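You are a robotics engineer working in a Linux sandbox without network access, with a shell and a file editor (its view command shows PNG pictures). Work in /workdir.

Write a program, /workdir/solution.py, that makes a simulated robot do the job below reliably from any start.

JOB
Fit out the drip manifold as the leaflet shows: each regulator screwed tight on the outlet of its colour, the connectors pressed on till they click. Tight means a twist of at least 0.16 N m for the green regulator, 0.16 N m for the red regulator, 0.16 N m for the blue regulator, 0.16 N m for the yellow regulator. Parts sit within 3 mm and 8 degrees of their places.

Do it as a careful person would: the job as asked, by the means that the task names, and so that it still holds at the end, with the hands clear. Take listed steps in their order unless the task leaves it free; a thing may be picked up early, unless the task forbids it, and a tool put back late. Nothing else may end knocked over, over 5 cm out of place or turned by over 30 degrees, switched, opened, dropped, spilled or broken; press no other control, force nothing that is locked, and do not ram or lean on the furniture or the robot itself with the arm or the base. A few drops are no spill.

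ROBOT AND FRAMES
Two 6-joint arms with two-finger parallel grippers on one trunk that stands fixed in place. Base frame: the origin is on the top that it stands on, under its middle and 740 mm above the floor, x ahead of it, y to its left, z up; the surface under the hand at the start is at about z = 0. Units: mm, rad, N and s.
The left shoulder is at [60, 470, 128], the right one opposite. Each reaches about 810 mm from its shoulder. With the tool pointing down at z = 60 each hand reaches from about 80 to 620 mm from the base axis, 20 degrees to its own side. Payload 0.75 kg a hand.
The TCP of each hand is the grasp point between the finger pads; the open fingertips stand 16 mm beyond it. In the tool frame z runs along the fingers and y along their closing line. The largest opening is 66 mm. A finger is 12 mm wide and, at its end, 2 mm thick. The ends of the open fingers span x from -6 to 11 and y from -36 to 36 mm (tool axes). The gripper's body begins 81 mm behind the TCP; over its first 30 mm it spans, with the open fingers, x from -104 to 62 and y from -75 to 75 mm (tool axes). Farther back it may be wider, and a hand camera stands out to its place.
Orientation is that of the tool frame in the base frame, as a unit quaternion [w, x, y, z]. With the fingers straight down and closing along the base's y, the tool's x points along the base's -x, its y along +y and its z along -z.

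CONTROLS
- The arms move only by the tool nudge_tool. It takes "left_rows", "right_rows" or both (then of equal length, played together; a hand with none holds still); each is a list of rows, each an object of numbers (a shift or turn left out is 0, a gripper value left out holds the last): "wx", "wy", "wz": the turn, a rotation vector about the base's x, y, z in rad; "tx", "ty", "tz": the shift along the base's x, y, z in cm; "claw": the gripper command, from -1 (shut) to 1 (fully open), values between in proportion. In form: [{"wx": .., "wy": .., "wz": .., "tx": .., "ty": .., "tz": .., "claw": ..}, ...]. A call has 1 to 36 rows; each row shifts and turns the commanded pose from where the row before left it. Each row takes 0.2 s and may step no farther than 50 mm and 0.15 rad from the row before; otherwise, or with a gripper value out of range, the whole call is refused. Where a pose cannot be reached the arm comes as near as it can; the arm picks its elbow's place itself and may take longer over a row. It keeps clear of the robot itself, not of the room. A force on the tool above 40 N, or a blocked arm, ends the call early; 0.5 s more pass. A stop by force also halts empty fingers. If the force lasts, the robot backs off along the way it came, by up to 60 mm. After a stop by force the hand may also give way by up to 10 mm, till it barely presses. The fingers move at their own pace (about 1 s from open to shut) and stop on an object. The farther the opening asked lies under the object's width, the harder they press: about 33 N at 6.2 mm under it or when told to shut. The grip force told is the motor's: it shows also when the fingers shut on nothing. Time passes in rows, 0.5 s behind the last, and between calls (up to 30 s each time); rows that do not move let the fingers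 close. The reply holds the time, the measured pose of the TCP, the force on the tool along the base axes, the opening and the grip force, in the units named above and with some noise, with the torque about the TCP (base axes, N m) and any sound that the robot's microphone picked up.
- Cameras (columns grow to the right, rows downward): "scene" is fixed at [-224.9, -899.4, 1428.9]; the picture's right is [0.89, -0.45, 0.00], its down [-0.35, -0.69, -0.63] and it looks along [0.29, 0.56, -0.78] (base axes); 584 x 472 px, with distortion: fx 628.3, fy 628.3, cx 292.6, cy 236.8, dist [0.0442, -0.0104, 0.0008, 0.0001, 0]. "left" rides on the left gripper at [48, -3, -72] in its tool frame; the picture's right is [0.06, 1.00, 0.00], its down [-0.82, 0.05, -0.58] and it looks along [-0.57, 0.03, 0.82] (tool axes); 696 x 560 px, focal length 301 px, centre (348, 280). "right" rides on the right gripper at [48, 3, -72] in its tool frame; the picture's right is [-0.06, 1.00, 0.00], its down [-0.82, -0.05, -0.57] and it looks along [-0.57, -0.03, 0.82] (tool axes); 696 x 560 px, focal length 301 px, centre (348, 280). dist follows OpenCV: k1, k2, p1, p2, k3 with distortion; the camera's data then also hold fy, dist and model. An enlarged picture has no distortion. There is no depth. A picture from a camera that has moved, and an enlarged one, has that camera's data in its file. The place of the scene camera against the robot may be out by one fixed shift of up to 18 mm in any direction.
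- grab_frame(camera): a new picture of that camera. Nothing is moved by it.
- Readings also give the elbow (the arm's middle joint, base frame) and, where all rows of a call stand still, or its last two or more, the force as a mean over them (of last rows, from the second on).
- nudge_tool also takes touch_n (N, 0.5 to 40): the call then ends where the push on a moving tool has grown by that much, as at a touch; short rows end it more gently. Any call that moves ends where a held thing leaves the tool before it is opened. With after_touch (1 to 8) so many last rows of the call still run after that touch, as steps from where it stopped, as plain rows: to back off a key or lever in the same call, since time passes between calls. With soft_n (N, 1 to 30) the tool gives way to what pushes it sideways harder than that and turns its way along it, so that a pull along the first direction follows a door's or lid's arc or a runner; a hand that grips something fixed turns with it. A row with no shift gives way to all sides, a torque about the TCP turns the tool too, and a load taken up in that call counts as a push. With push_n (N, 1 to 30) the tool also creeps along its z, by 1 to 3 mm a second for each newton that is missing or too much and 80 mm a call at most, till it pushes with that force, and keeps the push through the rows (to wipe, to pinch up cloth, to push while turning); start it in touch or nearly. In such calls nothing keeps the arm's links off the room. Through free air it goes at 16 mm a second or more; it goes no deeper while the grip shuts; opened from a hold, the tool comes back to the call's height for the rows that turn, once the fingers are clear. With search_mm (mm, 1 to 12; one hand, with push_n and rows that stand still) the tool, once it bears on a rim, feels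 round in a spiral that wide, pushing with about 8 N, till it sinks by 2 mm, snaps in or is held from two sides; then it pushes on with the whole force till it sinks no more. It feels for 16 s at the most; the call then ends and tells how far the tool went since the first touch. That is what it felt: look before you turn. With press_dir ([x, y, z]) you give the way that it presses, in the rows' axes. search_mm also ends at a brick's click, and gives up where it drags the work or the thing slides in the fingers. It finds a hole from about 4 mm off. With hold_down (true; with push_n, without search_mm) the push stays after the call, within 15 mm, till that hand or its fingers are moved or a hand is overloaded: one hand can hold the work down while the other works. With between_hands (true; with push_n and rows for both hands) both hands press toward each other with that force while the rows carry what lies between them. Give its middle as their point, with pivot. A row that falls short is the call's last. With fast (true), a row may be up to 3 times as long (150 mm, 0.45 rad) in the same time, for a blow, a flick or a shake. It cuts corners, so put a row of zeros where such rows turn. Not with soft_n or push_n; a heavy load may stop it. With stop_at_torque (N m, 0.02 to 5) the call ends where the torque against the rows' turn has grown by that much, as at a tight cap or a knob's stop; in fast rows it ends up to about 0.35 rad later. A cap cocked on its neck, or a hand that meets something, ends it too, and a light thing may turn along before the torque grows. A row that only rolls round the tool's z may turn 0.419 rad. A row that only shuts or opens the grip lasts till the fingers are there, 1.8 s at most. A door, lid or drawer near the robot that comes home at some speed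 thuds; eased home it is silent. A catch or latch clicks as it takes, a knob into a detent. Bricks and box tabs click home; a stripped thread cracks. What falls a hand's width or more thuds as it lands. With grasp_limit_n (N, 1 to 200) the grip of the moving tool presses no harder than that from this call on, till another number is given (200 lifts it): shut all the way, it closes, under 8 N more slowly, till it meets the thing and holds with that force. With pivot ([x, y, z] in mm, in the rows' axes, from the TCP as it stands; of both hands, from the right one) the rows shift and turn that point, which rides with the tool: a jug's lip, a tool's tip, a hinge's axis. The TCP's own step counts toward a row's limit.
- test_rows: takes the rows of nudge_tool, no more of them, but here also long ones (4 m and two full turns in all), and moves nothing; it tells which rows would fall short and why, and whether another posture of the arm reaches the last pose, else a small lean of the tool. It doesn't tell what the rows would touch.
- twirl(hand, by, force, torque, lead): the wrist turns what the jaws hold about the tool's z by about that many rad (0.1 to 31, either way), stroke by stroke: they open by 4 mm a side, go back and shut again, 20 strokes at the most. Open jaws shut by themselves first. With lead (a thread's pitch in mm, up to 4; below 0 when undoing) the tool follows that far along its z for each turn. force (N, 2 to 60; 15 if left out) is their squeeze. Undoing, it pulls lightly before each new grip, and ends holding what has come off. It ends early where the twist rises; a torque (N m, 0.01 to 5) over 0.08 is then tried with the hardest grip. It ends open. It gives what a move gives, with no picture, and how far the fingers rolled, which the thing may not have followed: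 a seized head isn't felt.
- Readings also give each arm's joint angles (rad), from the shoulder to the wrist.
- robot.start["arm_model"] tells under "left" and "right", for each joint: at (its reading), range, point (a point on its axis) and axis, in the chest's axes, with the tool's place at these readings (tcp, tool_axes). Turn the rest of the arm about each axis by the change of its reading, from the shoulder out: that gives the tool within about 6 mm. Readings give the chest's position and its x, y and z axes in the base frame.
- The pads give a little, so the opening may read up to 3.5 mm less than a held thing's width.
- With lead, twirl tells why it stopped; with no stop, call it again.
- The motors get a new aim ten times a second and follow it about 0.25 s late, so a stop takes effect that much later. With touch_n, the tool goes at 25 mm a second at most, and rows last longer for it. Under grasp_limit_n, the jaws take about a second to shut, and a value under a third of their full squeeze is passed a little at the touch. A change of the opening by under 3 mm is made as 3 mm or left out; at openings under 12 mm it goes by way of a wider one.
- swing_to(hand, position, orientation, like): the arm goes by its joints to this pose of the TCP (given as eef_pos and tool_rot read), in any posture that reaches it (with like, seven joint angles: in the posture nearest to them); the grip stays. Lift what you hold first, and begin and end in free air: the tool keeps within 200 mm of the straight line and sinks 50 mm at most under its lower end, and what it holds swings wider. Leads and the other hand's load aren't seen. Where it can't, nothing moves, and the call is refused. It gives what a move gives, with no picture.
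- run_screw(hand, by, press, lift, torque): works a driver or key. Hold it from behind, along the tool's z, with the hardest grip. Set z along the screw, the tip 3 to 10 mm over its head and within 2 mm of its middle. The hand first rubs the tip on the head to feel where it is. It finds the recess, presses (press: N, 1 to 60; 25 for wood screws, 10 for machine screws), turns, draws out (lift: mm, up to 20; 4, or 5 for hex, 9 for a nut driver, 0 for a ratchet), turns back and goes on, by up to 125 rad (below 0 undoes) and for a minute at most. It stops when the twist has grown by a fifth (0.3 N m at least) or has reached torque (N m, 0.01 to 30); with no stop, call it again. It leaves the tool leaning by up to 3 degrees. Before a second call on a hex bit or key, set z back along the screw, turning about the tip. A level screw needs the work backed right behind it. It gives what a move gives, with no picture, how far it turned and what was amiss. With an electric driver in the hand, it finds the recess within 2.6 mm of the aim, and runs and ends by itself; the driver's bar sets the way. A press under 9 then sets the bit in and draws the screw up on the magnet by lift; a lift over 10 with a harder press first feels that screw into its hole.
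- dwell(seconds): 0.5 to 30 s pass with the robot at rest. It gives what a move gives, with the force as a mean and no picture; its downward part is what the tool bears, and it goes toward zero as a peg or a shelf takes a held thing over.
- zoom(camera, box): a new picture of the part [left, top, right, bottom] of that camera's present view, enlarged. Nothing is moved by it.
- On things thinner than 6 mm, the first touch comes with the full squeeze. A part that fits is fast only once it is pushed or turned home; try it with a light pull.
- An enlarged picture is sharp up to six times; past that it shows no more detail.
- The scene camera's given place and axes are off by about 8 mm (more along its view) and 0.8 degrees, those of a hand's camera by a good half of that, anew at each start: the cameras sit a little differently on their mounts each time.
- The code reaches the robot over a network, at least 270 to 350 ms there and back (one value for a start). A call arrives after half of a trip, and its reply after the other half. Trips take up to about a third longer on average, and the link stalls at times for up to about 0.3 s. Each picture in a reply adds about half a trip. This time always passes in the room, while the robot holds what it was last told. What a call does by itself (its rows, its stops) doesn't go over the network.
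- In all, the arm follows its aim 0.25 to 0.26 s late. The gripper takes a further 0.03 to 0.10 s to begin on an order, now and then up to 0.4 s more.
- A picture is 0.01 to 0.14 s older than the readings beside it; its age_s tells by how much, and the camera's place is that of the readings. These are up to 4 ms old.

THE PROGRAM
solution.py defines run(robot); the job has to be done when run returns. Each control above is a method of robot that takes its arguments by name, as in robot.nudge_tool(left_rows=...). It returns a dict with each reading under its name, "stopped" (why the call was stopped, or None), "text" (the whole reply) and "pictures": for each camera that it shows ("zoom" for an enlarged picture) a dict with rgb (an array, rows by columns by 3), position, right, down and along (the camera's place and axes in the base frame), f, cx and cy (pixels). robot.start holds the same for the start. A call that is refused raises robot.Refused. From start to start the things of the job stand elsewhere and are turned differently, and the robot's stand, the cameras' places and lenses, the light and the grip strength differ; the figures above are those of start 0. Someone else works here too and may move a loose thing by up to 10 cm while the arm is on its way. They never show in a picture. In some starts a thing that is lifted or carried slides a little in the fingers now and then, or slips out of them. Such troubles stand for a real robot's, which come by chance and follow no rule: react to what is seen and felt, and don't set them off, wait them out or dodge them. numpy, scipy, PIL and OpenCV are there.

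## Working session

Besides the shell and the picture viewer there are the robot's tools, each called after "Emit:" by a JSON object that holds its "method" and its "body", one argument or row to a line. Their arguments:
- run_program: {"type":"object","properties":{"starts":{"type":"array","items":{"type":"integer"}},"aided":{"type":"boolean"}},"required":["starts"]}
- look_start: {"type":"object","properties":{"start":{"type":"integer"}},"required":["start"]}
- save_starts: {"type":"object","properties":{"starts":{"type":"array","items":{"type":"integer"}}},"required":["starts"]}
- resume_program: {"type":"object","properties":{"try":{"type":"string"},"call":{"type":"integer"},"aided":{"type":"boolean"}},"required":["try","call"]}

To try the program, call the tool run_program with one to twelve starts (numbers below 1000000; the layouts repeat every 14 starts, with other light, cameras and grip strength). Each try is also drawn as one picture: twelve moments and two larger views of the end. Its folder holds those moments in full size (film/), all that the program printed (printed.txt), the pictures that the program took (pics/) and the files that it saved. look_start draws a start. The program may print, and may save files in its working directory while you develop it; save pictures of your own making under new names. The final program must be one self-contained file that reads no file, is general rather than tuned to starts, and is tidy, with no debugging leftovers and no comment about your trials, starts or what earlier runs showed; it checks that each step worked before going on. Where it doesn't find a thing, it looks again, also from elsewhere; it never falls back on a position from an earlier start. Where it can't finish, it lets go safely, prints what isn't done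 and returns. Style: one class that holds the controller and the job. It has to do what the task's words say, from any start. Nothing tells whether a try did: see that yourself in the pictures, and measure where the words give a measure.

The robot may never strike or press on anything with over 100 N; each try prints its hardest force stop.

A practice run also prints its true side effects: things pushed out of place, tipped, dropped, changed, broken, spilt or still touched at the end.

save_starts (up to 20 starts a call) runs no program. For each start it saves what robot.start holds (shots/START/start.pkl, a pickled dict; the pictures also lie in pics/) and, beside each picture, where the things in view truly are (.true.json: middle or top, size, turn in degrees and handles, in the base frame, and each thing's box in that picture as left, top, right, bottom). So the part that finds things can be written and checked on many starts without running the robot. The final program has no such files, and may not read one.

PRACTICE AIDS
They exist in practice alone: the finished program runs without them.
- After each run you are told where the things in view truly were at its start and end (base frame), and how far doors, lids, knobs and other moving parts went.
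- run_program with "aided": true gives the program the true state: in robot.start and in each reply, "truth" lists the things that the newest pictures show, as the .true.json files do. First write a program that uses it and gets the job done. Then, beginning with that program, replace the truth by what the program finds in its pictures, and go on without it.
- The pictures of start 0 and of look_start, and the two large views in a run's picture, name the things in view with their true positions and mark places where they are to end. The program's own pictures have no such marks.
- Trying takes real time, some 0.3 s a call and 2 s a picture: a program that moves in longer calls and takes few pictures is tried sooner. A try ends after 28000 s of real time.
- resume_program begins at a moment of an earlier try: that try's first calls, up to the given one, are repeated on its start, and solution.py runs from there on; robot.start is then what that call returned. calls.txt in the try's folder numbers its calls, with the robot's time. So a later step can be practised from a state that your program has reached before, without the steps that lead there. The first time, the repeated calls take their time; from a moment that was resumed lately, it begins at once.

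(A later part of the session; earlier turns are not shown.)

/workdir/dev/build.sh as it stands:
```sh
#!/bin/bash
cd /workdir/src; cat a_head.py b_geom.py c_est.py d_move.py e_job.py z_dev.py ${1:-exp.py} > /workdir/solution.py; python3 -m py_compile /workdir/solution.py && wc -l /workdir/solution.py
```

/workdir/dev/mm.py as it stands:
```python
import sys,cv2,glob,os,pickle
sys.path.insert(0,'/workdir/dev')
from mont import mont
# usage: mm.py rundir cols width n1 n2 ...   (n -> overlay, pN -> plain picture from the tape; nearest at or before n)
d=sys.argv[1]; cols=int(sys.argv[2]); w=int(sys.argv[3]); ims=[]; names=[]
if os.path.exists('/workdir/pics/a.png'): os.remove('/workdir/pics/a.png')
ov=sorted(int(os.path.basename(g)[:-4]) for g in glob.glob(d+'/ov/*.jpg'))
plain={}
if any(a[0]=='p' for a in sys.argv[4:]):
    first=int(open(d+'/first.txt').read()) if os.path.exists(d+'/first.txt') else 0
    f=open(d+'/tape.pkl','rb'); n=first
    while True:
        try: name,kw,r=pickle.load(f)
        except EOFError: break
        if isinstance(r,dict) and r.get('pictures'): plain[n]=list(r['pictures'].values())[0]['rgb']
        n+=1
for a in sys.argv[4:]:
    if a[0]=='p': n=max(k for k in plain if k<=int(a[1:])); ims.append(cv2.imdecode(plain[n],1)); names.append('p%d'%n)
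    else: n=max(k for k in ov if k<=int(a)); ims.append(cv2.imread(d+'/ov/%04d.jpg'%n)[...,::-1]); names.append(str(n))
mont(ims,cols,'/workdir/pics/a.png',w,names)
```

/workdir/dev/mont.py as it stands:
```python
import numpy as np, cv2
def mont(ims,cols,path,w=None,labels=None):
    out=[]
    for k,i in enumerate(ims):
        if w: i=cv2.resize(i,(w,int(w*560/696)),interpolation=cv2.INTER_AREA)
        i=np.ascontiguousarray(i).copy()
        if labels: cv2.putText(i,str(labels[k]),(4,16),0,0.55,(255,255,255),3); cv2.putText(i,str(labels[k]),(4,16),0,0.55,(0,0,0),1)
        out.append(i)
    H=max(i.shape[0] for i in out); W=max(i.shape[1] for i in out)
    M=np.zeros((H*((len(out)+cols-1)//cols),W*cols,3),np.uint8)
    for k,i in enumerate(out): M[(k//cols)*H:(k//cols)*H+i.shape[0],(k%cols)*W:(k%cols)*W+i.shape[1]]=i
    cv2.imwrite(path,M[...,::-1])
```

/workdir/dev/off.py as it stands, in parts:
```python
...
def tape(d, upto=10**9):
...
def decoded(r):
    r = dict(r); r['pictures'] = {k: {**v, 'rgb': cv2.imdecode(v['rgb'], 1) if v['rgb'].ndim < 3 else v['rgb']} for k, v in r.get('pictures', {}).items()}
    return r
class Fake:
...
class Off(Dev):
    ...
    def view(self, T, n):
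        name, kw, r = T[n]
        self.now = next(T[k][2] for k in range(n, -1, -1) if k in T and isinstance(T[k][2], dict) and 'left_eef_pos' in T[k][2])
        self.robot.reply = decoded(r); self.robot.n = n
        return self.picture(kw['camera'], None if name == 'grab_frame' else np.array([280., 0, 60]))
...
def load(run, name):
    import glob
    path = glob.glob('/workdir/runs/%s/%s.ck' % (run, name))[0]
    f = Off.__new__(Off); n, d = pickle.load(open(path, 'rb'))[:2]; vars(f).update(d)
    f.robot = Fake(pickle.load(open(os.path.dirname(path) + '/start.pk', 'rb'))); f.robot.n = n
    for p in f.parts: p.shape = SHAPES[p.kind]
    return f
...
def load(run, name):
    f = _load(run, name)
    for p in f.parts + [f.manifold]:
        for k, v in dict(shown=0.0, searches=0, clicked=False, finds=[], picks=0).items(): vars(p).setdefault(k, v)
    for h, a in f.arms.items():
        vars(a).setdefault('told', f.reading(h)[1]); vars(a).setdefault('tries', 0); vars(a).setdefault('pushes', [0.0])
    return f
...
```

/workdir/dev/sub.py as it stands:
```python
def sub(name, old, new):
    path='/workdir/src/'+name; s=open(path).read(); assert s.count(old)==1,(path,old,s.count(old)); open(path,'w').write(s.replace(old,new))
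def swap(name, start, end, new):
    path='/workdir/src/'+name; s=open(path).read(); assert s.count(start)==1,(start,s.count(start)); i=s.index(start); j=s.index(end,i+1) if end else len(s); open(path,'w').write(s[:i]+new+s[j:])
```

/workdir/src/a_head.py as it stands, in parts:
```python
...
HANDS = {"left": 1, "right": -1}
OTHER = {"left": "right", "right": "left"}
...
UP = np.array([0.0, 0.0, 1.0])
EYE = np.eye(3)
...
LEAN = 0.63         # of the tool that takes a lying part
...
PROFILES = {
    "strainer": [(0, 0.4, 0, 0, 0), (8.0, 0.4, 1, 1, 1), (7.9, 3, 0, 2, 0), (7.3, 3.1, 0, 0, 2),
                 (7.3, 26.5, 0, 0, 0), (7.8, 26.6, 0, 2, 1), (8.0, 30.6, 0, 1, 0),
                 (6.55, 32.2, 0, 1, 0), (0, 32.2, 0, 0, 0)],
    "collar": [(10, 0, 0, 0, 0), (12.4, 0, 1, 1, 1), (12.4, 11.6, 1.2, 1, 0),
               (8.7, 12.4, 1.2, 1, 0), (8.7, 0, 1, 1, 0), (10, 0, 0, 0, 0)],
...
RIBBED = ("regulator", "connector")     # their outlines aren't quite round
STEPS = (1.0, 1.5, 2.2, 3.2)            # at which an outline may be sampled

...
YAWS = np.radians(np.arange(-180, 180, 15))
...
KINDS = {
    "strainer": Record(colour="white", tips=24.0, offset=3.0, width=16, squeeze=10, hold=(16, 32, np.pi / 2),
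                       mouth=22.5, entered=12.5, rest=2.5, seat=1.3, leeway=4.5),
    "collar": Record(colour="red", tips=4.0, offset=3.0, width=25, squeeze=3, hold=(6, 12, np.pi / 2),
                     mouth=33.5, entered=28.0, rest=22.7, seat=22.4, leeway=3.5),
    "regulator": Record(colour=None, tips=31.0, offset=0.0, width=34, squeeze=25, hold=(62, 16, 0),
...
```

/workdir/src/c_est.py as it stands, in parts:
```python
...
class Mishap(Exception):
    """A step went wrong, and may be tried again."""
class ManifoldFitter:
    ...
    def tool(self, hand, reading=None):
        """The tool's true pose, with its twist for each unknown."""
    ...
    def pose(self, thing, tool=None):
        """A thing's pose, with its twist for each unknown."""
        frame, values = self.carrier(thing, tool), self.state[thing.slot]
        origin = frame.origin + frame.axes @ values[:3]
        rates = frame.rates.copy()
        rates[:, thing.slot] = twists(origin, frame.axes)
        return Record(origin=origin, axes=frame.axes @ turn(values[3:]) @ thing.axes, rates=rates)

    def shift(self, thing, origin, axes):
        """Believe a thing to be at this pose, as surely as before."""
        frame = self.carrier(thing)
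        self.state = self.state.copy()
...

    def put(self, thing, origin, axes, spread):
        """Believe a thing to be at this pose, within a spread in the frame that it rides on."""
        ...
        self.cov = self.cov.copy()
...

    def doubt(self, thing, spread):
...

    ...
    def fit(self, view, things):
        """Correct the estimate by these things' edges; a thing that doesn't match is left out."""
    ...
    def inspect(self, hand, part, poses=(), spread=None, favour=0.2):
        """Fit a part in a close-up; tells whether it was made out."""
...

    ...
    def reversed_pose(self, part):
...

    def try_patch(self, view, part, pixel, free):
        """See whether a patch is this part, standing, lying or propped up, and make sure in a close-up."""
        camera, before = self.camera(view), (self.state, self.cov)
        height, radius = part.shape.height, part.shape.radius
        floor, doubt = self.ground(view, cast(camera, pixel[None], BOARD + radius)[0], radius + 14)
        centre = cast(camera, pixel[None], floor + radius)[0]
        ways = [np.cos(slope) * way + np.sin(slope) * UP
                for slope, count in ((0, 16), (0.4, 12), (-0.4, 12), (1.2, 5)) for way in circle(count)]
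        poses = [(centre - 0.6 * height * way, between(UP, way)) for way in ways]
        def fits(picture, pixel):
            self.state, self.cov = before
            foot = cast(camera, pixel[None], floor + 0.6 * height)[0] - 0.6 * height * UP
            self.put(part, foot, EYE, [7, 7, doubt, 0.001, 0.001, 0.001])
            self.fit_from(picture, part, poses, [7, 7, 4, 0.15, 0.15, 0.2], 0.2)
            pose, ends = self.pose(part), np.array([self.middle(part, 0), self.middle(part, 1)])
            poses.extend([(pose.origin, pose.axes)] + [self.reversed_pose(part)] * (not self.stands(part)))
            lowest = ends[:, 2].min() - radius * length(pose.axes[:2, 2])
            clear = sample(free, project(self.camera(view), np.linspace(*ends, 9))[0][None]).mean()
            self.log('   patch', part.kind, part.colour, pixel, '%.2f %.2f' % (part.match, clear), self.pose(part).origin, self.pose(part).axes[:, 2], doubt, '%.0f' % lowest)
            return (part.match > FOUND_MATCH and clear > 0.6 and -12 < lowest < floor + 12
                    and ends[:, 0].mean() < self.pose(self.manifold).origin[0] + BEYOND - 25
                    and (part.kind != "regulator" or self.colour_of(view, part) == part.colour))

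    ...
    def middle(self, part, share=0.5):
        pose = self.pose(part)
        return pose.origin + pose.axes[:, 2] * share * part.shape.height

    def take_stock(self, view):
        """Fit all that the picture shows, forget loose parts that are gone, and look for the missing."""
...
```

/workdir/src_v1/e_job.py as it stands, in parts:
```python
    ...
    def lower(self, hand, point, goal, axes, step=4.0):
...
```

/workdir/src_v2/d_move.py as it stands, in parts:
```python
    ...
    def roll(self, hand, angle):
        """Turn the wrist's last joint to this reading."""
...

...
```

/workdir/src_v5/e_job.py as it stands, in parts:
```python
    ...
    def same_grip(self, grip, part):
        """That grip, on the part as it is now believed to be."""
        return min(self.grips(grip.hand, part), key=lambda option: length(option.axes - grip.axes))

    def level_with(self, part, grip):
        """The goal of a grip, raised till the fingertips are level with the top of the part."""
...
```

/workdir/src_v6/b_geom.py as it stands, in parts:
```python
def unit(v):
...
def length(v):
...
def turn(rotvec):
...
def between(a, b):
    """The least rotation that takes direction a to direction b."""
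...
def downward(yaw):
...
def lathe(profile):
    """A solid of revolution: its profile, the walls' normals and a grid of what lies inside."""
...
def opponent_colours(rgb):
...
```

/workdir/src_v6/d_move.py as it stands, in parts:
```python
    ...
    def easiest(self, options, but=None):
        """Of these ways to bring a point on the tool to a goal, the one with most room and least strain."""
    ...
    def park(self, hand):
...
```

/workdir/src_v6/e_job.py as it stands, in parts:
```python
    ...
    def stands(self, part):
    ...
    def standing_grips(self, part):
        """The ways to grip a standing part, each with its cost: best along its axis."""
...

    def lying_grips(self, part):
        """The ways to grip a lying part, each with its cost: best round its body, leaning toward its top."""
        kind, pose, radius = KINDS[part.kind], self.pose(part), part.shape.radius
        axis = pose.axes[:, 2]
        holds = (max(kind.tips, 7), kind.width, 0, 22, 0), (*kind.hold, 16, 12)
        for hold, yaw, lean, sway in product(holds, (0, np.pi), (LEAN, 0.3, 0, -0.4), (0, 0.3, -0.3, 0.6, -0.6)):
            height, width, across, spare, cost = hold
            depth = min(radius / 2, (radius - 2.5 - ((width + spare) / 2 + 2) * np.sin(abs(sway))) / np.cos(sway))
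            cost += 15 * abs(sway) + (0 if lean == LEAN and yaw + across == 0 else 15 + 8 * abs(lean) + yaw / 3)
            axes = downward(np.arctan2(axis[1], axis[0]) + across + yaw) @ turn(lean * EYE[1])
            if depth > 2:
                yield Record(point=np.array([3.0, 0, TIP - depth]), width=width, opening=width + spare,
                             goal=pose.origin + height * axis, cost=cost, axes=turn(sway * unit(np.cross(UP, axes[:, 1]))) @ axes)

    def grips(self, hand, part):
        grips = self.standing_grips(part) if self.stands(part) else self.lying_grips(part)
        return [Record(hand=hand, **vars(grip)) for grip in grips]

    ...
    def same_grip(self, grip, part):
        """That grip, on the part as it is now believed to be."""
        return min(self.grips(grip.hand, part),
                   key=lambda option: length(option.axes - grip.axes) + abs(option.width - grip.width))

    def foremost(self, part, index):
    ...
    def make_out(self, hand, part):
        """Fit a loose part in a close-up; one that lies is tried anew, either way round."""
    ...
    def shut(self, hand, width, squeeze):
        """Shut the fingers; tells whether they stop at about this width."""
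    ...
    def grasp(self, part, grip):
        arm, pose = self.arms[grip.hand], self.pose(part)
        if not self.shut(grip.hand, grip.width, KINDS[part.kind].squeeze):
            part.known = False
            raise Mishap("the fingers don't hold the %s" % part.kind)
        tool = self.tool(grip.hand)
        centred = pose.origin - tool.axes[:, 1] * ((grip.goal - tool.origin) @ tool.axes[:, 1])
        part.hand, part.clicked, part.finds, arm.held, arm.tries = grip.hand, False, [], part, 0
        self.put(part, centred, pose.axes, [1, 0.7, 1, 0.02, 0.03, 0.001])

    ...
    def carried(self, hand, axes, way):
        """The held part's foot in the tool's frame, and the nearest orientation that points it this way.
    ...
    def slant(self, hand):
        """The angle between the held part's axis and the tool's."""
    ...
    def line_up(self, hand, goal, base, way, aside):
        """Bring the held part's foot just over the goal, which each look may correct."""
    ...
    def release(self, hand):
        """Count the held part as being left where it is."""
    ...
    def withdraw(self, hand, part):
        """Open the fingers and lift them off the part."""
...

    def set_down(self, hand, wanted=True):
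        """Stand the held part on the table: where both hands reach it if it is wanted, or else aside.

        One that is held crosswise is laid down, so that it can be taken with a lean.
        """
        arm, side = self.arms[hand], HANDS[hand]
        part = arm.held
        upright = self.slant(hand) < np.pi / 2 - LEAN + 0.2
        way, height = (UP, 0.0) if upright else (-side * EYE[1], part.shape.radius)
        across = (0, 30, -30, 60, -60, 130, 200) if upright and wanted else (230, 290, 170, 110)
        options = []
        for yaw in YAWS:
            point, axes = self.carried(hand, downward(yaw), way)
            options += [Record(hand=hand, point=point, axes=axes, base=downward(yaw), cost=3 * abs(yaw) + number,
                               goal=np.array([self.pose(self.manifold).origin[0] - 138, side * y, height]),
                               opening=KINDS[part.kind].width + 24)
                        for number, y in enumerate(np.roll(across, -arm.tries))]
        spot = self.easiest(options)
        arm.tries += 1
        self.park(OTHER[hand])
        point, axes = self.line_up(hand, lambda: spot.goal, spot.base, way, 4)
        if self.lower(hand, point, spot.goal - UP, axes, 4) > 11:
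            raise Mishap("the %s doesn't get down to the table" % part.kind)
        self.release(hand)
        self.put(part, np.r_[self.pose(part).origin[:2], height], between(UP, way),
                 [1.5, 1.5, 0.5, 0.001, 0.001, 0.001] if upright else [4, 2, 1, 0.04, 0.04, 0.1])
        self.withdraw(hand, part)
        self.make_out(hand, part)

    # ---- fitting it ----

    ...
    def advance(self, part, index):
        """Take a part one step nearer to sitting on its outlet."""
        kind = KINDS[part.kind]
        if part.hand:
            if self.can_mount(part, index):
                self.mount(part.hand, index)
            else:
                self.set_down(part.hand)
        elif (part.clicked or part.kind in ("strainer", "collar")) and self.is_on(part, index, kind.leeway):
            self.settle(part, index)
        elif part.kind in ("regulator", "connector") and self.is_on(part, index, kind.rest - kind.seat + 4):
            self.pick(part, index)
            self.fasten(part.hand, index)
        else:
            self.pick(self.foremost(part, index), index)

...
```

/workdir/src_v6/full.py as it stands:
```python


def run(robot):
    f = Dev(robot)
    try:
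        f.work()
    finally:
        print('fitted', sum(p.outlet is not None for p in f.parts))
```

```bash
cd /workdir; for s in 32 33 34; do echo == $s; grep -E "DROPPED|MISHAP|RESULT|PICK|MOUNT|SET DOWN|searched" runs/016_start$s/log.txt | head -60 | cut -c1-150; done
```

```text
== 32
[43 51] PICK strainer white [297.19 213.89   8.96] [-0.  0.  1.] for 1
[55 68] MOUNT left 1 [278.01   8.91  69.  ]
[59 76] DROPPED strainer [280.26   7.76 111.26]
[60 78] MISHAP dropped
[90 119]   searched True [ 120.84 -124.46   14.62] [-0.73 -0.67 -0.14]
[90 119] PICK strainer white [ 120.84 -124.46   14.62] [-0.73 -0.67 -0.14] for 1
[104 147] SET DOWN right slant 0.99 True
[117 171] PICK strainer white [ 144.51 -129.97    0.08] [0. 0. 1.] for 1
[130 190] MOUNT right 1 [281.23   3.64  69.  ]
[145 210] RESULT strainer 1 [0.76 0.29 0.31] 0.84 True
[145 210] PICK strainer white [231.28 208.44   8.93] [ 0. -0.  1.] for 2
[158 231] SET DOWN left slant 0.01 True
[160 237] DROPPED strainer [156.29  25.52 104.88]
[161 239] MISHAP dropped
[170 250]   searched True [211.46 116.75  12.1 ] [-0. -0.  1.]
[170 250] PICK strainer white [211.46 116.75  12.1 ] [-0. -0.  1.] for 2
[186 273] SET DOWN left slant 0.00 True
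[199 291] PICK strainer white [142.31  -2.59  -0.16] [-0. -0.  1.] for 2
[213 314] MOUNT right 2 [281.7  -76.49  69.  ]
[233 339] RESULT strainer 2 [ 0.27 -0.    0.45] 0.85 True
[233 339] PICK strainer white [371.83 208.24   8.98] [ 0. -0.  1.] for 0
[247 359] MOUNT left 0 [281.84  83.43  69.  ]
[251 366] DROPPED strainer [283.34  81.44 122.06]
[252 368] MISHAP dropped
[261 378]   searched True [280.23  82.69  80.16] [-0.16  0.09  0.98]
[261 378] PICK strainer white [280.23  82.69  80.16] [-0.16  0.09  0.98] for 0
[272 396] MISHAP the fingers don't hold the strainer
[287 413]   searched True [283.57  84.36  89.28] [-0.01  0.09  1.  ]
[287 413] PICK strainer white [283.57  84.36  89.28] [-0.01  0.09  1.  ] for 0
[299 432] MISHAP the fingers don't hold the strainer
[314 448]   searched True [284.24  84.07  88.35] [-0.02  0.08  1.  ]
[314 448] PICK strainer white [284.24  84.07  88.35] [-0.02  0.08  1.  ] for 0
[326 467] MISHAP the fingers don't hold the strainer
[342 482]   searched True [361.07 -77.32   5.91] [ 0.56 -0.8   0.23]
[342 482] PICK strainer white [361.07 -77.32   5.91] [ 0.56 -0.8   0.23] for 0
[367 520] SET DOWN right slant 2.35 True
[398 560] MISHAP the strainer doesn't get down to the table
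[402 567] SET DOWN right slant 2.35 True
[431 601] MISHAP the strainer doesn't get down to the table
[435 608] SET DOWN right slant 2.34 True
[464 642] MISHAP the strainer doesn't get down to the table
[468 650] SET DOWN right slant 2.34 True
[497 684] MISHAP the strainer doesn't get down to the table
[501 691] SET DOWN right slant 2.34 True
[530 725] MISHAP the strainer doesn't get down to the table
[534 732] SET DOWN right slant 2.34 True
[563 766] MISHAP the strainer doesn't get down to the table
[567 774] SET DOWN right slant 2.34 True
[596 809] MISHAP the strainer doesn't get down to the table
[600 816] SET DOWN right slant 2.34 True
[629 850] MISHAP the strainer doesn't get down to the table
[633 857] SET DOWN right slant 2.34 True
[662 891] MISHAP the strainer doesn't get down to the table
[666 898] SET DOWN right slant 2.33 True
[695 932] MISHAP the strainer doesn't get down to the table
[699 940] SET DOWN right slant 2.33 True
[728 974] MISHAP the strainer doesn't get down to the table
[732 981] SET DOWN right slant 2.33 True
[761 1016] MISHAP the strainer doesn't get down to the table
[765 1023] SET DOWN right slant 2.33 True
== 33
[49 58] PICK strainer white [296.98 261.36   8.99] [0. 0. 1.] for 2
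[60 74] MOUNT left 2 [274.61 -23.17  69.  ]
[62 79] DROPPED strainer [286.09 151.35 124.02]
[63 81] MISHAP dropped
[72 91]   searched True [275.14 137.04  82.06] [-0.09  0.01  1.  ]
[72 91] PICK strainer white [275.14 137.04  82.06] [-0.09  0.01  1.  ] for 2
[84 109] MISHAP the fingers don't hold the strainer
[99 125]   searched True [280.26 135.52  88.08] [ 0.01 -0.09  1.  ]
[99 125] PICK strainer white [280.26 135.52  88.08] [ 0.01 -0.09  1.  ] for 2
[112 144] MISHAP the fingers don't hold the strainer
[127 160]   searched True [282.04 135.98  88.55] [ 0.01 -0.09  1.  ]
[127 160] PICK strainer white [282.04 135.98  88.55] [ 0.01 -0.09  1.  ] for 2
[140 179] MISHAP the fingers don't hold the strainer
[155 195]   searched True [282.85 136.46  83.15] [ 0.02 -0.07  1.  ]
[155 195] PICK strainer white [282.85 136.46  83.15] [ 0.02 -0.07  1.  ] for 2
[167 213] MISHAP the fingers don't hold the strainer
[183 229]   searched True [297.97 230.82  -4.15] [ 0.01 -0.36  0.93]
[183 229] PICK strainer white [234.99 263.79   9.01] [ 0. -0.  1.] for 2
[196 253] MOUNT left 2 [280.89 -21.74  69.  ]
[210 271] RESULT strainer 2 [0.27 0.37 1.43] 0.83 True
[210 271] PICK strainer white [297.4  213.9    9.01] [-0. -0.  1.] for 1
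[222 289] MOUNT left 1 [282.09  58.34  68.99]
[239 311] RESULT strainer 1 [ 0.56 -0.06  0.31] 0.93 True
[239 311] PICK strainer white [374.72 261.69   8.96] [ 0. -0.  1.] for 3
[253 332] SET DOWN left slant 0.01 True
[255 337] DROPPED strainer [237.65 113.79 121.35]
[256 339] MISHAP dropped
[265 349]   searched True [203.97 325.81  18.58] [ 0.76 -0.64 -0.03]
[265 349] PICK strainer white [444.23 260.86   9.09] [ 0. -0.  1.] for 3
[277 371] SET DOWN left slant 0.00 True
[296 397] PICK strainer white [143.23  -0.1    0.56] [0. 0. 1.] for 3
[312 422] MOUNT right 3 [ 279.91 -101.91   69.02]
[318 431] DROPPED strainer [ 278.81 -101.7   110.31]
[319 433] MISHAP dropped
[334 450]   searched True [ 279.69 -102.39   72.23] [-0.    0.02  1.  ]
[334 450] PICK regulator red [236.06 338.67   9.11] [-0.  0.  1.] for 0
[348 471] SET DOWN left slant 0.00 False
[362 489] PICK strainer white [204.04 326.41  17.78] [ 0.76 -0.64 -0.03] for 0
[385 520] SET DOWN left slant 1.60 True
[399 542] PICK strainer white [138.85 168.84   8.61] [-0.   -1.   -0.02] for 0
[413 568] SET DOWN left slant 2.27 True
[443 609] MISHAP the strainer doesn't get down to the table
[447 616] SET DOWN left slant 2.31 True
[476 650] MISHAP the strainer doesn't get down to the table
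[480 657] SET DOWN left slant 2.33 True
[509 691] MISHAP the strainer doesn't get down to the table
[513 698] SET DOWN left slant 2.33 True
[542 732] MISHAP the strainer doesn't get down to the table
[546 739] SET DOWN left slant 2.33 True
[575 773] MISHAP the strainer doesn't get down to the table
[579 780] SET DOWN left slant 2.33 True
[608 814] MISHAP the strainer doesn't get down to the table
[612 821] SET DOWN left slant 2.33 True
[641 856] MISHAP the strainer doesn't get down to the table
[645 864] SET DOWN left slant 2.33 True
[674 898] MISHAP the strainer doesn't get down to the table
[678 905] SET DOWN left slant 2.33 True
[707 939] MISHAP the strainer doesn't get down to the table
[711 946] SET DOWN left slant 2.33 True
[740 980] MISHAP the strainer doesn't get down to the table
== 34
[49 59] PICK strainer white [303.99 267.11   8.97] [-0. -0.  1.] for 2
[60 75] MOUNT left 2 [285.14 -17.39  69.  ]
[61 78] DROPPED strainer [301.77 268.93 103.54]
[62 80] MISHAP dropped
[71 92]   searched True [293.15 273.63   9.14] [-0.84  0.53  0.14]
[71 92] PICK strainer white [232.96 267.04   8.97] [0. 0. 1.] for 2
[82 111] MOUNT left 2 [284.52 -17.07  69.  ]
[86 119] DROPPED strainer [284.29 -18.54  96.94]
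[87 121] MISHAP dropped
[138 189]   searched False [284.19 -19.33  84.28] [-1.   -0.    0.01]
[138 189] PICK regulator red [233.65 348.56   9.1 ] [-0.  0.  1.] for 2
[151 209] SET DOWN left slant 0.00 False
[211 289]   searched False [285.19 -10.83  71.5 ] [0.36 0.   0.93]
[211 289] PICK regulator yellow [302.58 348.88   9.03] [-0.  0.  1.] for 2
[224 309] SET DOWN left slant 0.00 False
[225 312] DROPPED regulator [300.25 350.16 101.44]
[226 314] MISHAP dropped
[282 394]   searched False [285.21 -10.86  71.51] [0. 0. 1.]
[282 394] PICK regulator yellow [299.62 347.91   8.52] [0. 0. 1.] for 2
[294 412] SET DOWN left slant 0.00 False
[309 434] PICK strainer white [292.17 279.85  15.71] [-0.83  0.56  0.02] for 2
[331 466] SET DOWN left slant 2.26 True
[336 478] MISHAP stopped in row 4 (left hand): the force on the tool passed its limit at 40 N (the readings are from after the stop)
[340 486] SET DOWN left slant 2.26 True
[343 490] MISHAP the strainer has slid in the fingers
[347 498] SET DOWN left slant 2.81 True
[376 531] MISHAP the strainer doesn't get down to the table
[380 538] SET DOWN left slant 2.83 True
[409 569] MISHAP the strainer doesn't get down to the table
[413 575] SET DOWN left slant 2.84 True
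[442 606] MISHAP the strainer doesn't get down to the table
[446 611] SET DOWN left slant 2.84 True
[475 645] MISHAP the strainer doesn't get down to the table
[478 650] SET DOWN left slant 2.85 True
[507 684] MISHAP the strainer doesn't get down to the table
[510 689] SET DOWN left slant 2.85 True
[539 720] MISHAP the strainer doesn't get down to the table
[542 724] SET DOWN left slant 2.85 True
[571 755] MISHAP the strainer doesn't get down to the table
[574 759] SET DOWN left slant 2.86 True
[603 791] MISHAP the strainer doesn't get down to the table
[606 795] SET DOWN left slant 2.86 True
[635 827] MISHAP the strainer doesn't get down to the table
[638 831] SET DOWN left slant 2.86 True
[667 863] MISHAP the strainer doesn't get down to the table
[670 867] SET DOWN left slant 2.91 True
[699 899] MISHAP the strainer doesn't get down to the table
[702 903] SET DOWN left slant 2.92 True
[731 935] MISHAP the strainer doesn't get down to the table
[734 939] SET DOWN left slant 2.93 True
[763 972] MISHAP the strainer doesn't get down to the table
[766 976] SET DOWN left slant 2.93 False
[795 1008] MISHAP the strainer doesn't get down to the table
[798 1012] SET DOWN left slant 2.93 False
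[827 1043] MISHAP the strainer doesn't get down to the table
[830 1048] SET DOWN left slant 2.93 False
[859 1079] MISHAP the strainer doesn't get down to the table
[864 1086] PICK strainer white [372.74 274.51   8.95] [-0. -0.  1.] for 1
[877 1110] MOUNT left 1 [284.49  69.08  69.  ]
[894 1132] RESULT strainer 1 [ 0.46 -0.01  0.42] 0.89 True
```

```bash
cd /workdir; grep -E "PICK|hold|try strainer" runs/016_start33/log.txt | awk '{n=substr($1,2)+0; if (n>=362 && n<=415) print}' | cut -c1-140; python3 dev/mm.py runs/016_start33 3 520 p366 p372 p398 p403 p405 p72
```

```text
[362 489] PICK strainer white [204.04 326.41  17.78] [ 0.76 -0.64 -0.03] for 0
[367 496]    try strainer white 0.52 [203.87 326.43  17.75]
[367 496]    try strainer white 0.53 [204.26 326.51  18.98]
[367 496]    try strainer white 0.61 [228.38 305.4   19.13]
[372 502]    try strainer white 0.62 [227.93 305.58  18.34]
[372 502]    try strainer white 0.63 [202.95 327.07  17.1 ]
[372 502]    try strainer white 0.70 [228.09 305.5   17.37]
[374 505]    try strainer white 0.70 [228.1  305.71  17.26]
[374 505]    try strainer white 0.70 [228.11 305.78  17.13]
[374 505]    try strainer white 0.59 [203.19 327.26  16.11]
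[389 529]    try strainer white 0.58 [144.17 167.4   44.05]
[389 529]    try strainer white 0.40 [143.1  165.59  33.55]
[389 529]    try strainer white 0.48 [144.4  163.26  45.05]
[389 529]    try strainer white 0.58 [142.81 165.93  39.55]
[389 529]    try strainer white 0.51 [142.86 169.64  37.97]
[389 529]   hold [-21.54  -0.09  10.43] [57.29  0.26] gap 15.1 0.58
[391 532]    try strainer white 0.60 [143.41 169.67  26.63]
[391 532]    try strainer white 0.53 [141.97 171.7   18.49]
[391 532]    try strainer white 0.50 [142.42 172.02  20.53]
[391 532]    try strainer white 0.51 [143.2  165.79  24.97]
[391 532]    try strainer white 0.60 [143.38 169.7   26.56]
[391 532]   hold [-21.59  -0.07  10.56] [57.29  0.27] gap 15.1 0.60
[399 542]    try strainer white 0.79 [138.85 168.84   8.61]
[399 542] PICK strainer white [138.85 168.84   8.61] [-0.   -1.   -0.02] for 0
[404 553]    try strainer white 0.63 [138.13 168.76   8.25]
[404 553]    try strainer white 0.64 [137.69 169.04   6.39]
[404 553]    try strainer white 0.63 [137.97 136.83   9.95]
[406 556]    try strainer white 0.58 [137.77 168.63   8.15]
[406 556]    try strainer white 0.68 [137.54 168.67   7.32]
[406 556]    try strainer white 0.77 [137.8  136.4   10.43]
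```

View /workdir/pics/a.png

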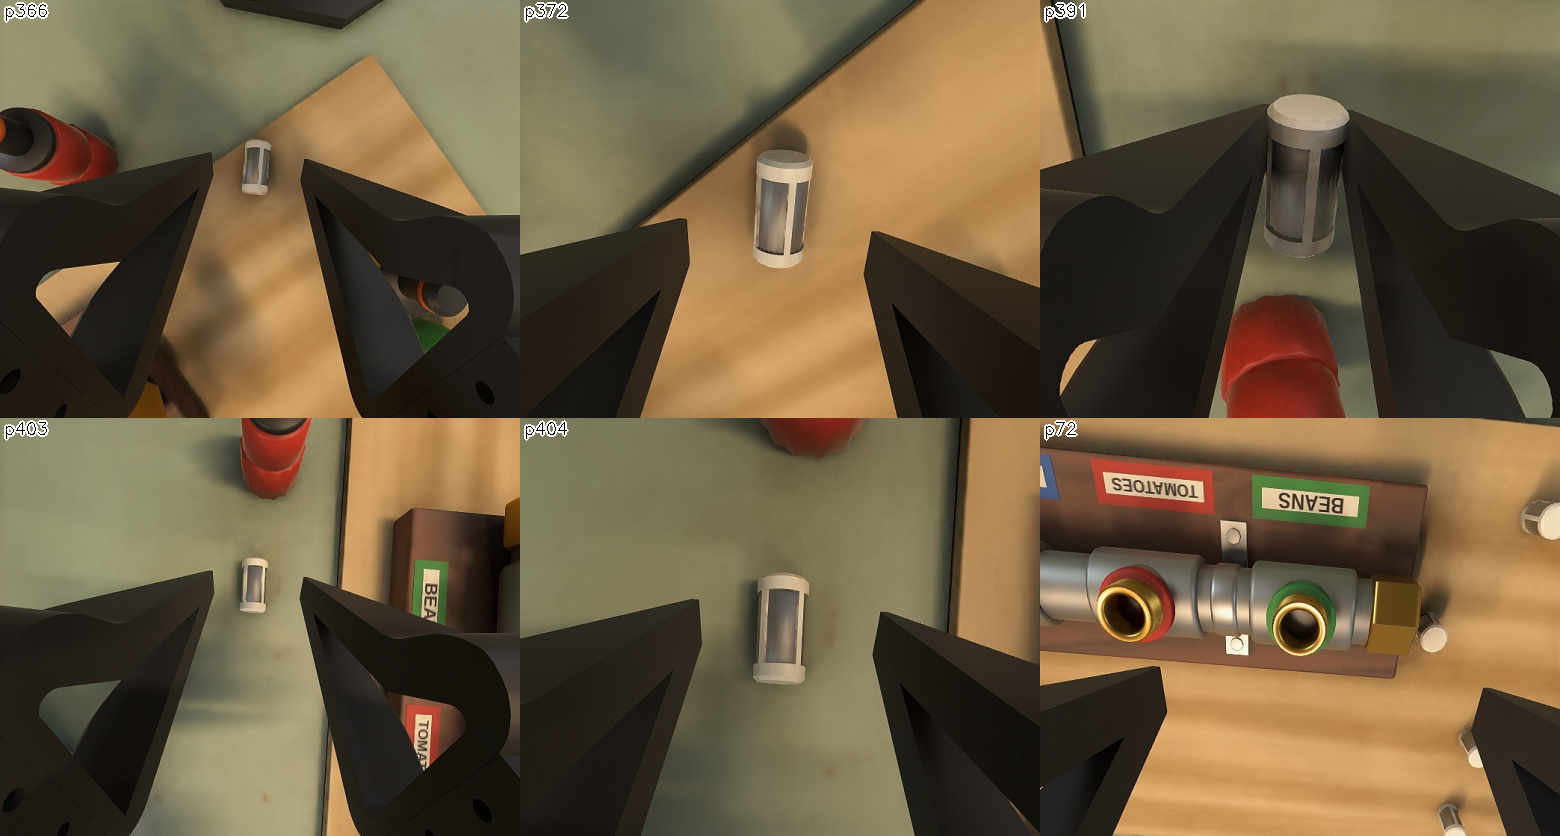

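```bash
cd /workdir; cat > /tmp/a.py <<'E'
exec(open('/workdir/dev/off.py').read())
T = tape('016_start33', 420)
ims=[]; names=[]
for n in (367,372,374,399,404,406):
    if T[n][0]!='zoom': print(n, T[n][0]); continue
    rgb = decoded(T[n][2])['pictures']['zoom']['rgb']
    h,w = rgb.shape[:2]
    ims.append(cv2.resize(rgb[h//2-130:h//2+130, w//2-100:w//2+100], None, fx=2.5, fy=2.5, interpolation=cv2.INTER_CUBIC)); names.append(str(n))
mont(ims, 3, '/workdir/pics/a.png', 500, names)
E
python3 /tmp/a.py; cat runs/016_start33/printed.txt | tail -5; ls runs/016_start33 | grep -v ck
```

```text
Not done: the green outlet, from its strainer on: the strainer doesn't get down to the table.
Not done: clearing the left hand: the strainer doesn't get down to the table.
fitted 12
calls.txt
film
film.png
log.txt
ov
pics
printed.txt
solution.py
start.pk
tape.pkl
```

View /workdir/pics/a.png

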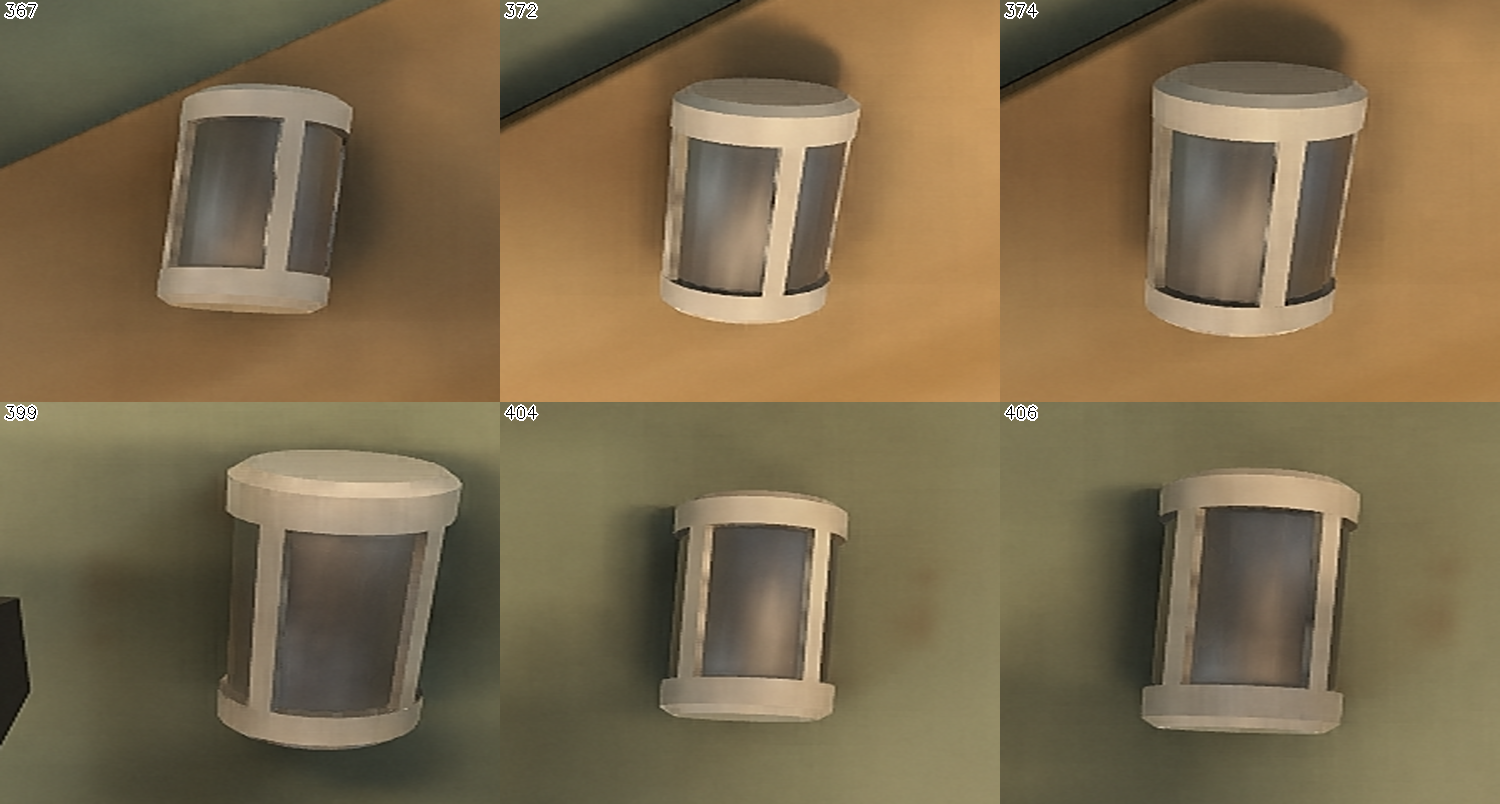

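```bash
cd /workdir; ls -la /tmp/samples_*; cat > dev/t21.py <<'E'
exec(open('/workdir/dev/off.py').read())
import collections
old = PROFILES['strainer']
def sym(band, cham=1.6, rc=6.55, H=32.2, z0=0.0, r=7.8):
    return [(0, z0, 0, 0, 0), (rc, z0, 0, 1, 0), (8.0, z0 + cham, 0, 1, 1), (r, z0 + band, 0, 2, 0), (7.3, z0 + band + .1, 0, 0, 2),
            (7.3, H - band - .1, 0, 0, 0), (r, H - band, 0, 2, 1), (8.0, H - cham, 0, 1, 0), (rc, H, 0, 1, 0), (0, H, 0, 0, 0)]
variants = dict(old=old, s56=sym(5.6), s50=sym(5.0), s53=sym(5.3, 1.3), s56z=sym(5.6, z0=-0.6), s5z=sym(5.2, 1.3, z0=-0.3, r=8.0))
shapes = {k: lathe(v) for k, v in variants.items()}
stats = collections.defaultdict(list)
for run in ('014_start24', '014_start27'):
    fh = open('/tmp/samples_%s.pkl' % run, 'rb')
    while True:
        try: n, d, view, i, png = pickle.load(fh)
        except EOFError: break
        f = Off.__new__(Off); vars(f).update(d); f.robot = Fake(None); part = f.parts[i]
        if part.kind != 'strainer': continue
        view.rgb = cv2.imdecode(png, 1); view.image = opponent_colours(view.rgb)
        good = f.pose(part); mid = f.middle(part); before = f.state, f.cov, part.axes
        where = 'held' if part.hand else 'outlet' if mid[2] > 65 else 'stand' if f.stands(part) else 'lie'
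        for name, sh in shapes.items():
            f.state, f.cov, part.axes = before; part.shape = sh
            f.doubt(part, [1, 1, 1 * (where != 'stand'), .01, .01, .001]); f.fit(view, [part])
            stats[where, name].append((part.match, *(f.pose(part).origin - good.origin)))
for key in sorted(stats): a = np.array(stats[key]); print(key, len(a), a.mean(0), a.std(0))
E
python3 dev/t21.py
```

```text
-rw-r--r-- 1 agent agent 194332522 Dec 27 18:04 /tmp/samples_014_start24.pkl
-rw-r--r-- 1 agent agent 109356400 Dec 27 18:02 /tmp/samples_014_start27.pkl
('held', 'old') 20 [0.71 0.01 0.   0.  ] [0.04 0.09 0.04 0.14]
('held', 's50') 20 [ 0.8  -0.14  0.01  0.28] [0.08 0.37 0.1  0.26]
('held', 's53') 20 [ 0.79  0.03  0.01 -0.21] [0.08 0.33 0.08 0.18]
('held', 's56') 20 [ 0.79 -0.06  0.01  0.05] [0.08 0.27 0.1  0.18]
('held', 's56z') 20 [0.8  0.03 0.02 0.03] [0.08 0.35 0.09 0.17]
('held', 's5z') 20 [ 0.8   0.38  0.   -0.65] [0.07 0.33 0.09 0.15]
('lie', 'old') 12 [ 0.7  -0.03 -0.12 -0.02] [0.04 0.32 0.23 1.37]
('lie', 's50') 12 [ 0.74  0.25 -0.05 -0.56] [0.09 0.62 0.23 1.16]
('lie', 's53') 12 [ 0.79  0.24 -0.01 -0.37] [0.11 0.64 0.23 1.08]
('lie', 's56') 12 [ 0.72  0.17 -0.04 -0.01] [0.08 0.71 0.22 1.  ]
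('lie', 's56z') 12 [ 0.71  0.31  0.03 -0.69] [0.09 0.61 0.32 1.02]
('lie', 's5z') 12 [ 0.78  0.3  -0.04 -1.18] [0.1  0.3  0.32 1.29]
('outlet', 'old') 8 [ 0.81 -0.02  0.09  0.09] [0.05 0.13 0.25 0.18]
('outlet', 's50') 8 [ 0.82 -0.11  0.19  0.54] [0.07 0.13 0.19 0.35]
('outlet', 's53') 8 [ 0.83  0.04  0.19 -0.26] [0.07 0.09 0.21 0.18]
('outlet', 's56') 8 [ 0.84  0.11  0.14 -0.05] [0.06 0.14 0.22 0.16]
('outlet', 's56z') 8 [ 0.83  0.08  0.2  -0.03] [0.06 0.13 0.19 0.22]
('outlet', 's5z') 8 [ 0.84  0.23  0.08 -0.92] [0.06 0.09 0.17 0.18]
('stand', 'old') 27 [0.78 0.09 0.02 0.01] [0.06 0.24 0.29 0.02]
('stand', 's50') 27 [0.81 0.14 0.03 0.02] [0.08 0.37 0.38 0.03]
('stand', 's53') 27 [ 0.82  0.14  0.03 -0.  ] [0.08 0.32 0.37 0.02]
('stand', 's56') 27 [0.81 0.1  0.03 0.01] [0.08 0.35 0.36 0.02]
('stand', 's56z') 27 [0.81 0.2  0.03 0.01] [0.08 0.3  0.37 0.02]
('stand', 's5z') 27 [ 0.85  0.2   0.02 -0.03] [0.08 0.13 0.14 0.04]
```

```bash
cd /workdir; sed -i 's/^variants = .*/variants = dict(a=sym(5.2, 1.3, H=32, r=8.0), b=sym(5.0, 1.2, H=32, r=8.0, rc=6.8), c=sym(5.0, 1.0, H=32, r=8.0, rc=7.0), d=sym(5.3, 1.3, H=32.2, r=8.0), e=sym(5.0, 1.4, H=32, r=8.0, rc=6.6), f=sym(5.5, 1.5, H=32, r=8.0, rc=6.5))/' dev/t21.py; python3 dev/t21.py
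```

```text
('held', 'a') 20 [ 0.8   0.38  0.02 -0.5 ] [0.07 0.2  0.08 0.14]
('held', 'b') 20 [ 0.8   0.3  -0.01 -0.5 ] [0.07 0.32 0.09 0.15]
('held', 'c') 20 [ 0.8   0.42 -0.   -0.79] [0.07 0.33 0.09 0.16]
('held', 'd') 20 [ 0.8   0.44  0.03 -0.73] [0.07 0.2  0.09 0.15]
('held', 'e') 20 [ 0.8   0.26  0.   -0.26] [0.07 0.27 0.11 0.16]
('held', 'f') 20 [ 0.8   0.26  0.02 -0.34] [0.07 0.22 0.07 0.16]
('lie', 'a') 12 [ 0.79  0.18 -0.05 -0.35] [0.13 0.64 0.24 1.24]
('lie', 'b') 12 [ 0.78  0.27 -0.03 -0.67] [0.11 0.6  0.22 1.03]
('lie', 'c') 12 [ 0.77  0.37 -0.03 -0.96] [0.12 0.6  0.23 1.14]
('lie', 'd') 12 [ 0.78  0.29 -0.03 -0.61] [0.13 0.63 0.27 1.31]
('lie', 'e') 12 [ 0.78  0.22 -0.05 -0.51] [0.11 0.67 0.27 1.27]
('lie', 'f') 12 [ 0.74  0.1  -0.03  0.02] [0.09 0.74 0.25 1.26]
('outlet', 'a') 8 [ 0.83  0.26  0.12 -0.74] [0.05 0.09 0.2  0.15]
('outlet', 'b') 8 [ 0.83  0.24  0.1  -0.77] [0.05 0.12 0.19 0.2 ]
('outlet', 'c') 8 [ 0.84  0.23  0.08 -1.05] [0.06 0.1  0.16 0.2 ]
('outlet', 'd') 8 [ 0.83  0.28  0.11 -0.99] [0.06 0.11 0.22 0.24]
('outlet', 'e') 8 [ 0.83  0.2   0.12 -0.41] [0.06 0.08 0.2  0.13]
('outlet', 'f') 8 [ 0.83  0.37  0.1  -0.7 ] [0.06 0.11 0.23 0.24]
('stand', 'a') 27 [ 0.85  0.14  0.03 -0.02] [0.07 0.12 0.13 0.03]
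('stand', 'b') 27 [ 0.85  0.17  0.03 -0.02] [0.08 0.11 0.13 0.03]
('stand', 'c') 27 [ 0.85  0.2   0.03 -0.03] [0.08 0.12 0.14 0.05]
('stand', 'd') 27 [ 0.85  0.13  0.02 -0.03] [0.08 0.12 0.13 0.04]
('stand', 'e') 27 [ 0.85  0.14  0.02 -0.01] [0.08 0.12 0.13 0.02]
('stand', 'f') 27 [ 0.85  0.1   0.02 -0.02] [0.07 0.16 0.15 0.02]
```

```bash
cd /workdir; cat > /tmp/e.py <<'E'
from sub import sub, swap
swap('a_head.py', '    "strainer": [(0, 0.4', '    "collar": [(10, 0', '''    "strainer": [(0, 0, 0, 0, 0), (6.6, 0, 0, 1, 0), (8.0, 1.3, 0, 1, 1), (8.0, 5.2, 0, 2, 0),
                 (7.3, 5.3, 0, 0, 2), (7.3, 26.7, 0, 0, 0), (8.0, 26.8, 0, 2, 1),
                 (8.0, 30.7, 0, 1, 0), (6.6, 32, 0, 1, 0), (0, 32, 0, 0, 0)],
''')
sub('a_head.py', 'mouth=22.5, entered=12.5, rest=2.5, seat=1.3', 'mouth=22.0, entered=12.0, rest=2.0, seat=0.6')
sub('a_head.py', 'STEPS = (1.0', 'REVERSIBLE = ("strainer", "collar")     # their two ends are alike\nSTEPS = (1.0')
sub('c_est.py', '''    def try_patch(self''', '''    def rival_poses(self, part):
        """A part's pose and, where it lies and its ends differ, that pose end for end."""
        pose = self.pose(part)
        doubtful = not self.stands(part) and part.kind not in REVERSIBLE
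        return [(pose.origin, pose.axes)] + [self.reversed_pose(part)] * doubtful

    def try_patch(self''')
sub('c_est.py', '''            poses.extend([(pose.origin, pose.axes)] + [self.reversed_pose(part)] * (not self.stands(part)))
''', '''            poses.extend(self.rival_poses(part))
''')
sub('e_job.py', '''        pose = self.pose(part)
        poses = [(pose.origin, pose.axes)] + ([] if self.stands(part) else [self.reversed_pose(part)])
        if not self.inspect(hand, part, poses, [3, 3, 3, 0.12, 0.12, 0.1], 0.2 if self.stands(part) else 0.03):
''', '''        favour = 0.2 if self.stands(part) else 0.03
        if not self.inspect(hand, part, self.rival_poses(part), [3, 3, 3, 0.12, 0.12, 0.1], favour):
''')
sub('e_job.py', '''    def lying_grips(self, part):
        """The ways to grip a lying part, each with its cost: best round its body, leaning toward its top."""
        kind, pose, radius = KINDS[part.kind], self.pose(part), part.shape.radius
        axis = pose.axes[:, 2]
''', '''    def lying_grips(self, part, foot, axis):
        """The ways to grip a lying part, each with its cost: best round its body, leaning toward its top."""
        kind, radius = KINDS[part.kind], part.shape.radius
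''')
sub('e_job.py', 'goal=pose.origin + height * axis, cost=cost, axes=turn(sway', 'goal=foot + height * axis, cost=cost, axes=turn(sway')
sub('e_job.py', '''        grips = self.standing_grips(part) if self.stands(part) else self.lying_grips(part)
''', '''        axis = self.pose(part).axes[:, 2]
        if self.stands(part):
            grips = list(self.standing_grips(part))
        else:
            grips = list(self.lying_grips(part, self.middle(part, 0), axis))
            if part.kind in REVERSIBLE:
                grips += self.lying_grips(part, self.middle(part, 1), -axis)
''')
sub('e_job.py', '''        return min(self.grips(grip.hand, part),
                   key=lambda option: length(option.axes - grip.axes) + abs(option.width - grip.width))
''', '''        return min(self.grips(grip.hand, part), key=lambda option: length(option.axes - grip.axes)
                   + abs(option.width - grip.width) + length(option.goal - grip.goal) / 200)
''')
sub('e_job.py', '''        arm, pose = self.arms[grip.hand], self.pose(part)
        if not self.shut(''', '''        if part.kind in REVERSIBLE and self.pose(part).axes[:, 2] @ grip.axes[:, 2] > 0:
            self.shift(part, *self.reversed_pose(part))
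        arm, pose = self.arms[grip.hand], self.pose(part)
        if not self.shut(''')
sub('e_job.py', '''        elif (part.clicked or part.kind in ("strainer", "collar")) and''', '''        elif (part.clicked or part.kind in ("strainer", "collar")) and''')
swap('e_job.py', '    def set_down(self', '    # ---- fitting it', '''    def resting_way(self, hand, base):
        """Which way the held part is to point as it is set down from this orientation of the tool.

        One that is held crosswise is laid as flat as a lean of the tool allows.
        """
        if self.slant(hand) < np.pi / 2 - LEAN + 0.2:
            return UP
        axis = base @ self.tool(hand).axes.T @ self.pose(self.arms[hand].held).axes[:, 2]
        slope = min(np.arcsin(np.clip(axis[2], -1, 1)) + LEAN, 0)
        return np.cos(slope) * unit(axis * [1, 1, 0]) + np.sin(slope) * UP

    def free_spot(self, hand, wanted):
        """Where to set the held part down: where both hands reach it if it is wanted, or else aside."""
        arm, side = self.arms[hand], HANDS[hand]
        shape, x, options = arm.held.shape, self.pose(self.manifold).origin[0] - 138, []
        for yaw in YAWS:
            way = self.resting_way(hand, downward(yaw))
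            point, axes = self.carried(hand, downward(yaw), way)
            height = shape.radius * length(way[:2]) + shape.height * max(-way[2], 0)
            across = (0, 30, -30, 60, -60, 130, 200) if way is UP and wanted else (230, 290, 170, 110)
            options += [Record(hand=hand, point=point, axes=axes, base=downward(yaw), way=way,
                               goal=np.array([x, side * y, height]), opening=KINDS[arm.held.kind].width + 24,
                               cost=3 * abs(yaw) + 12 * side * way[1] + number)
                        for number, y in enumerate(np.roll(across, -arm.tries))]
        return self.easiest(options)

    def set_down(self, hand, wanted=True):
        """Stand the held part on the table, or lay it there so that it can be taken with a lean."""
        part, spot = self.arms[hand].held, self.free_spot(hand, wanted)
        self.arms[hand].tries += 1
        self.park(OTHER[hand])
        point, axes = self.line_up(hand, lambda: spot.goal, spot.base, spot.way, 4)
        if self.lower(hand, point, spot.goal - UP, axes, 4) > 11:
            raise Mishap("the %s doesn't get down to the table" % part.kind)
        self.release(hand)
        x, y, _ = self.pose(part).origin
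        if spot.way is UP:
            self.put(part, np.array([x, y, 0]), EYE, [1.5, 1.5, 0.5, 0.001, 0.001, 0.001])
        else:
            self.put(part, np.array([x, y, part.shape.radius]), between(UP, unit(spot.way * [1, 1, 0])),
                     [4, 4, 1, 0.04, 0.04, 0.1])
        self.withdraw(hand, part)
        self.make_out(hand, part)

''')
E
cat dev/sub.py; PYTHONPATH=dev python3 /tmp/e.py && dev/build.sh full.py
```

```text
def sub(name, old, new):
    path='/workdir/src/'+name; s=open(path).read(); assert s.count(old)==1,(path,old,s.count(old)); open(path,'w').write(s.replace(old,new))
def swap(name, start, end, new):
    path='/workdir/src/'+name; s=open(path).read(); assert s.count(start)==1,(start,s.count(start)); i=s.index(start); j=s.index(end,i+1) if end else len(s); open(path,'w').write(s[:i]+new+s[j:])
1905 /workdir/solution.py
```

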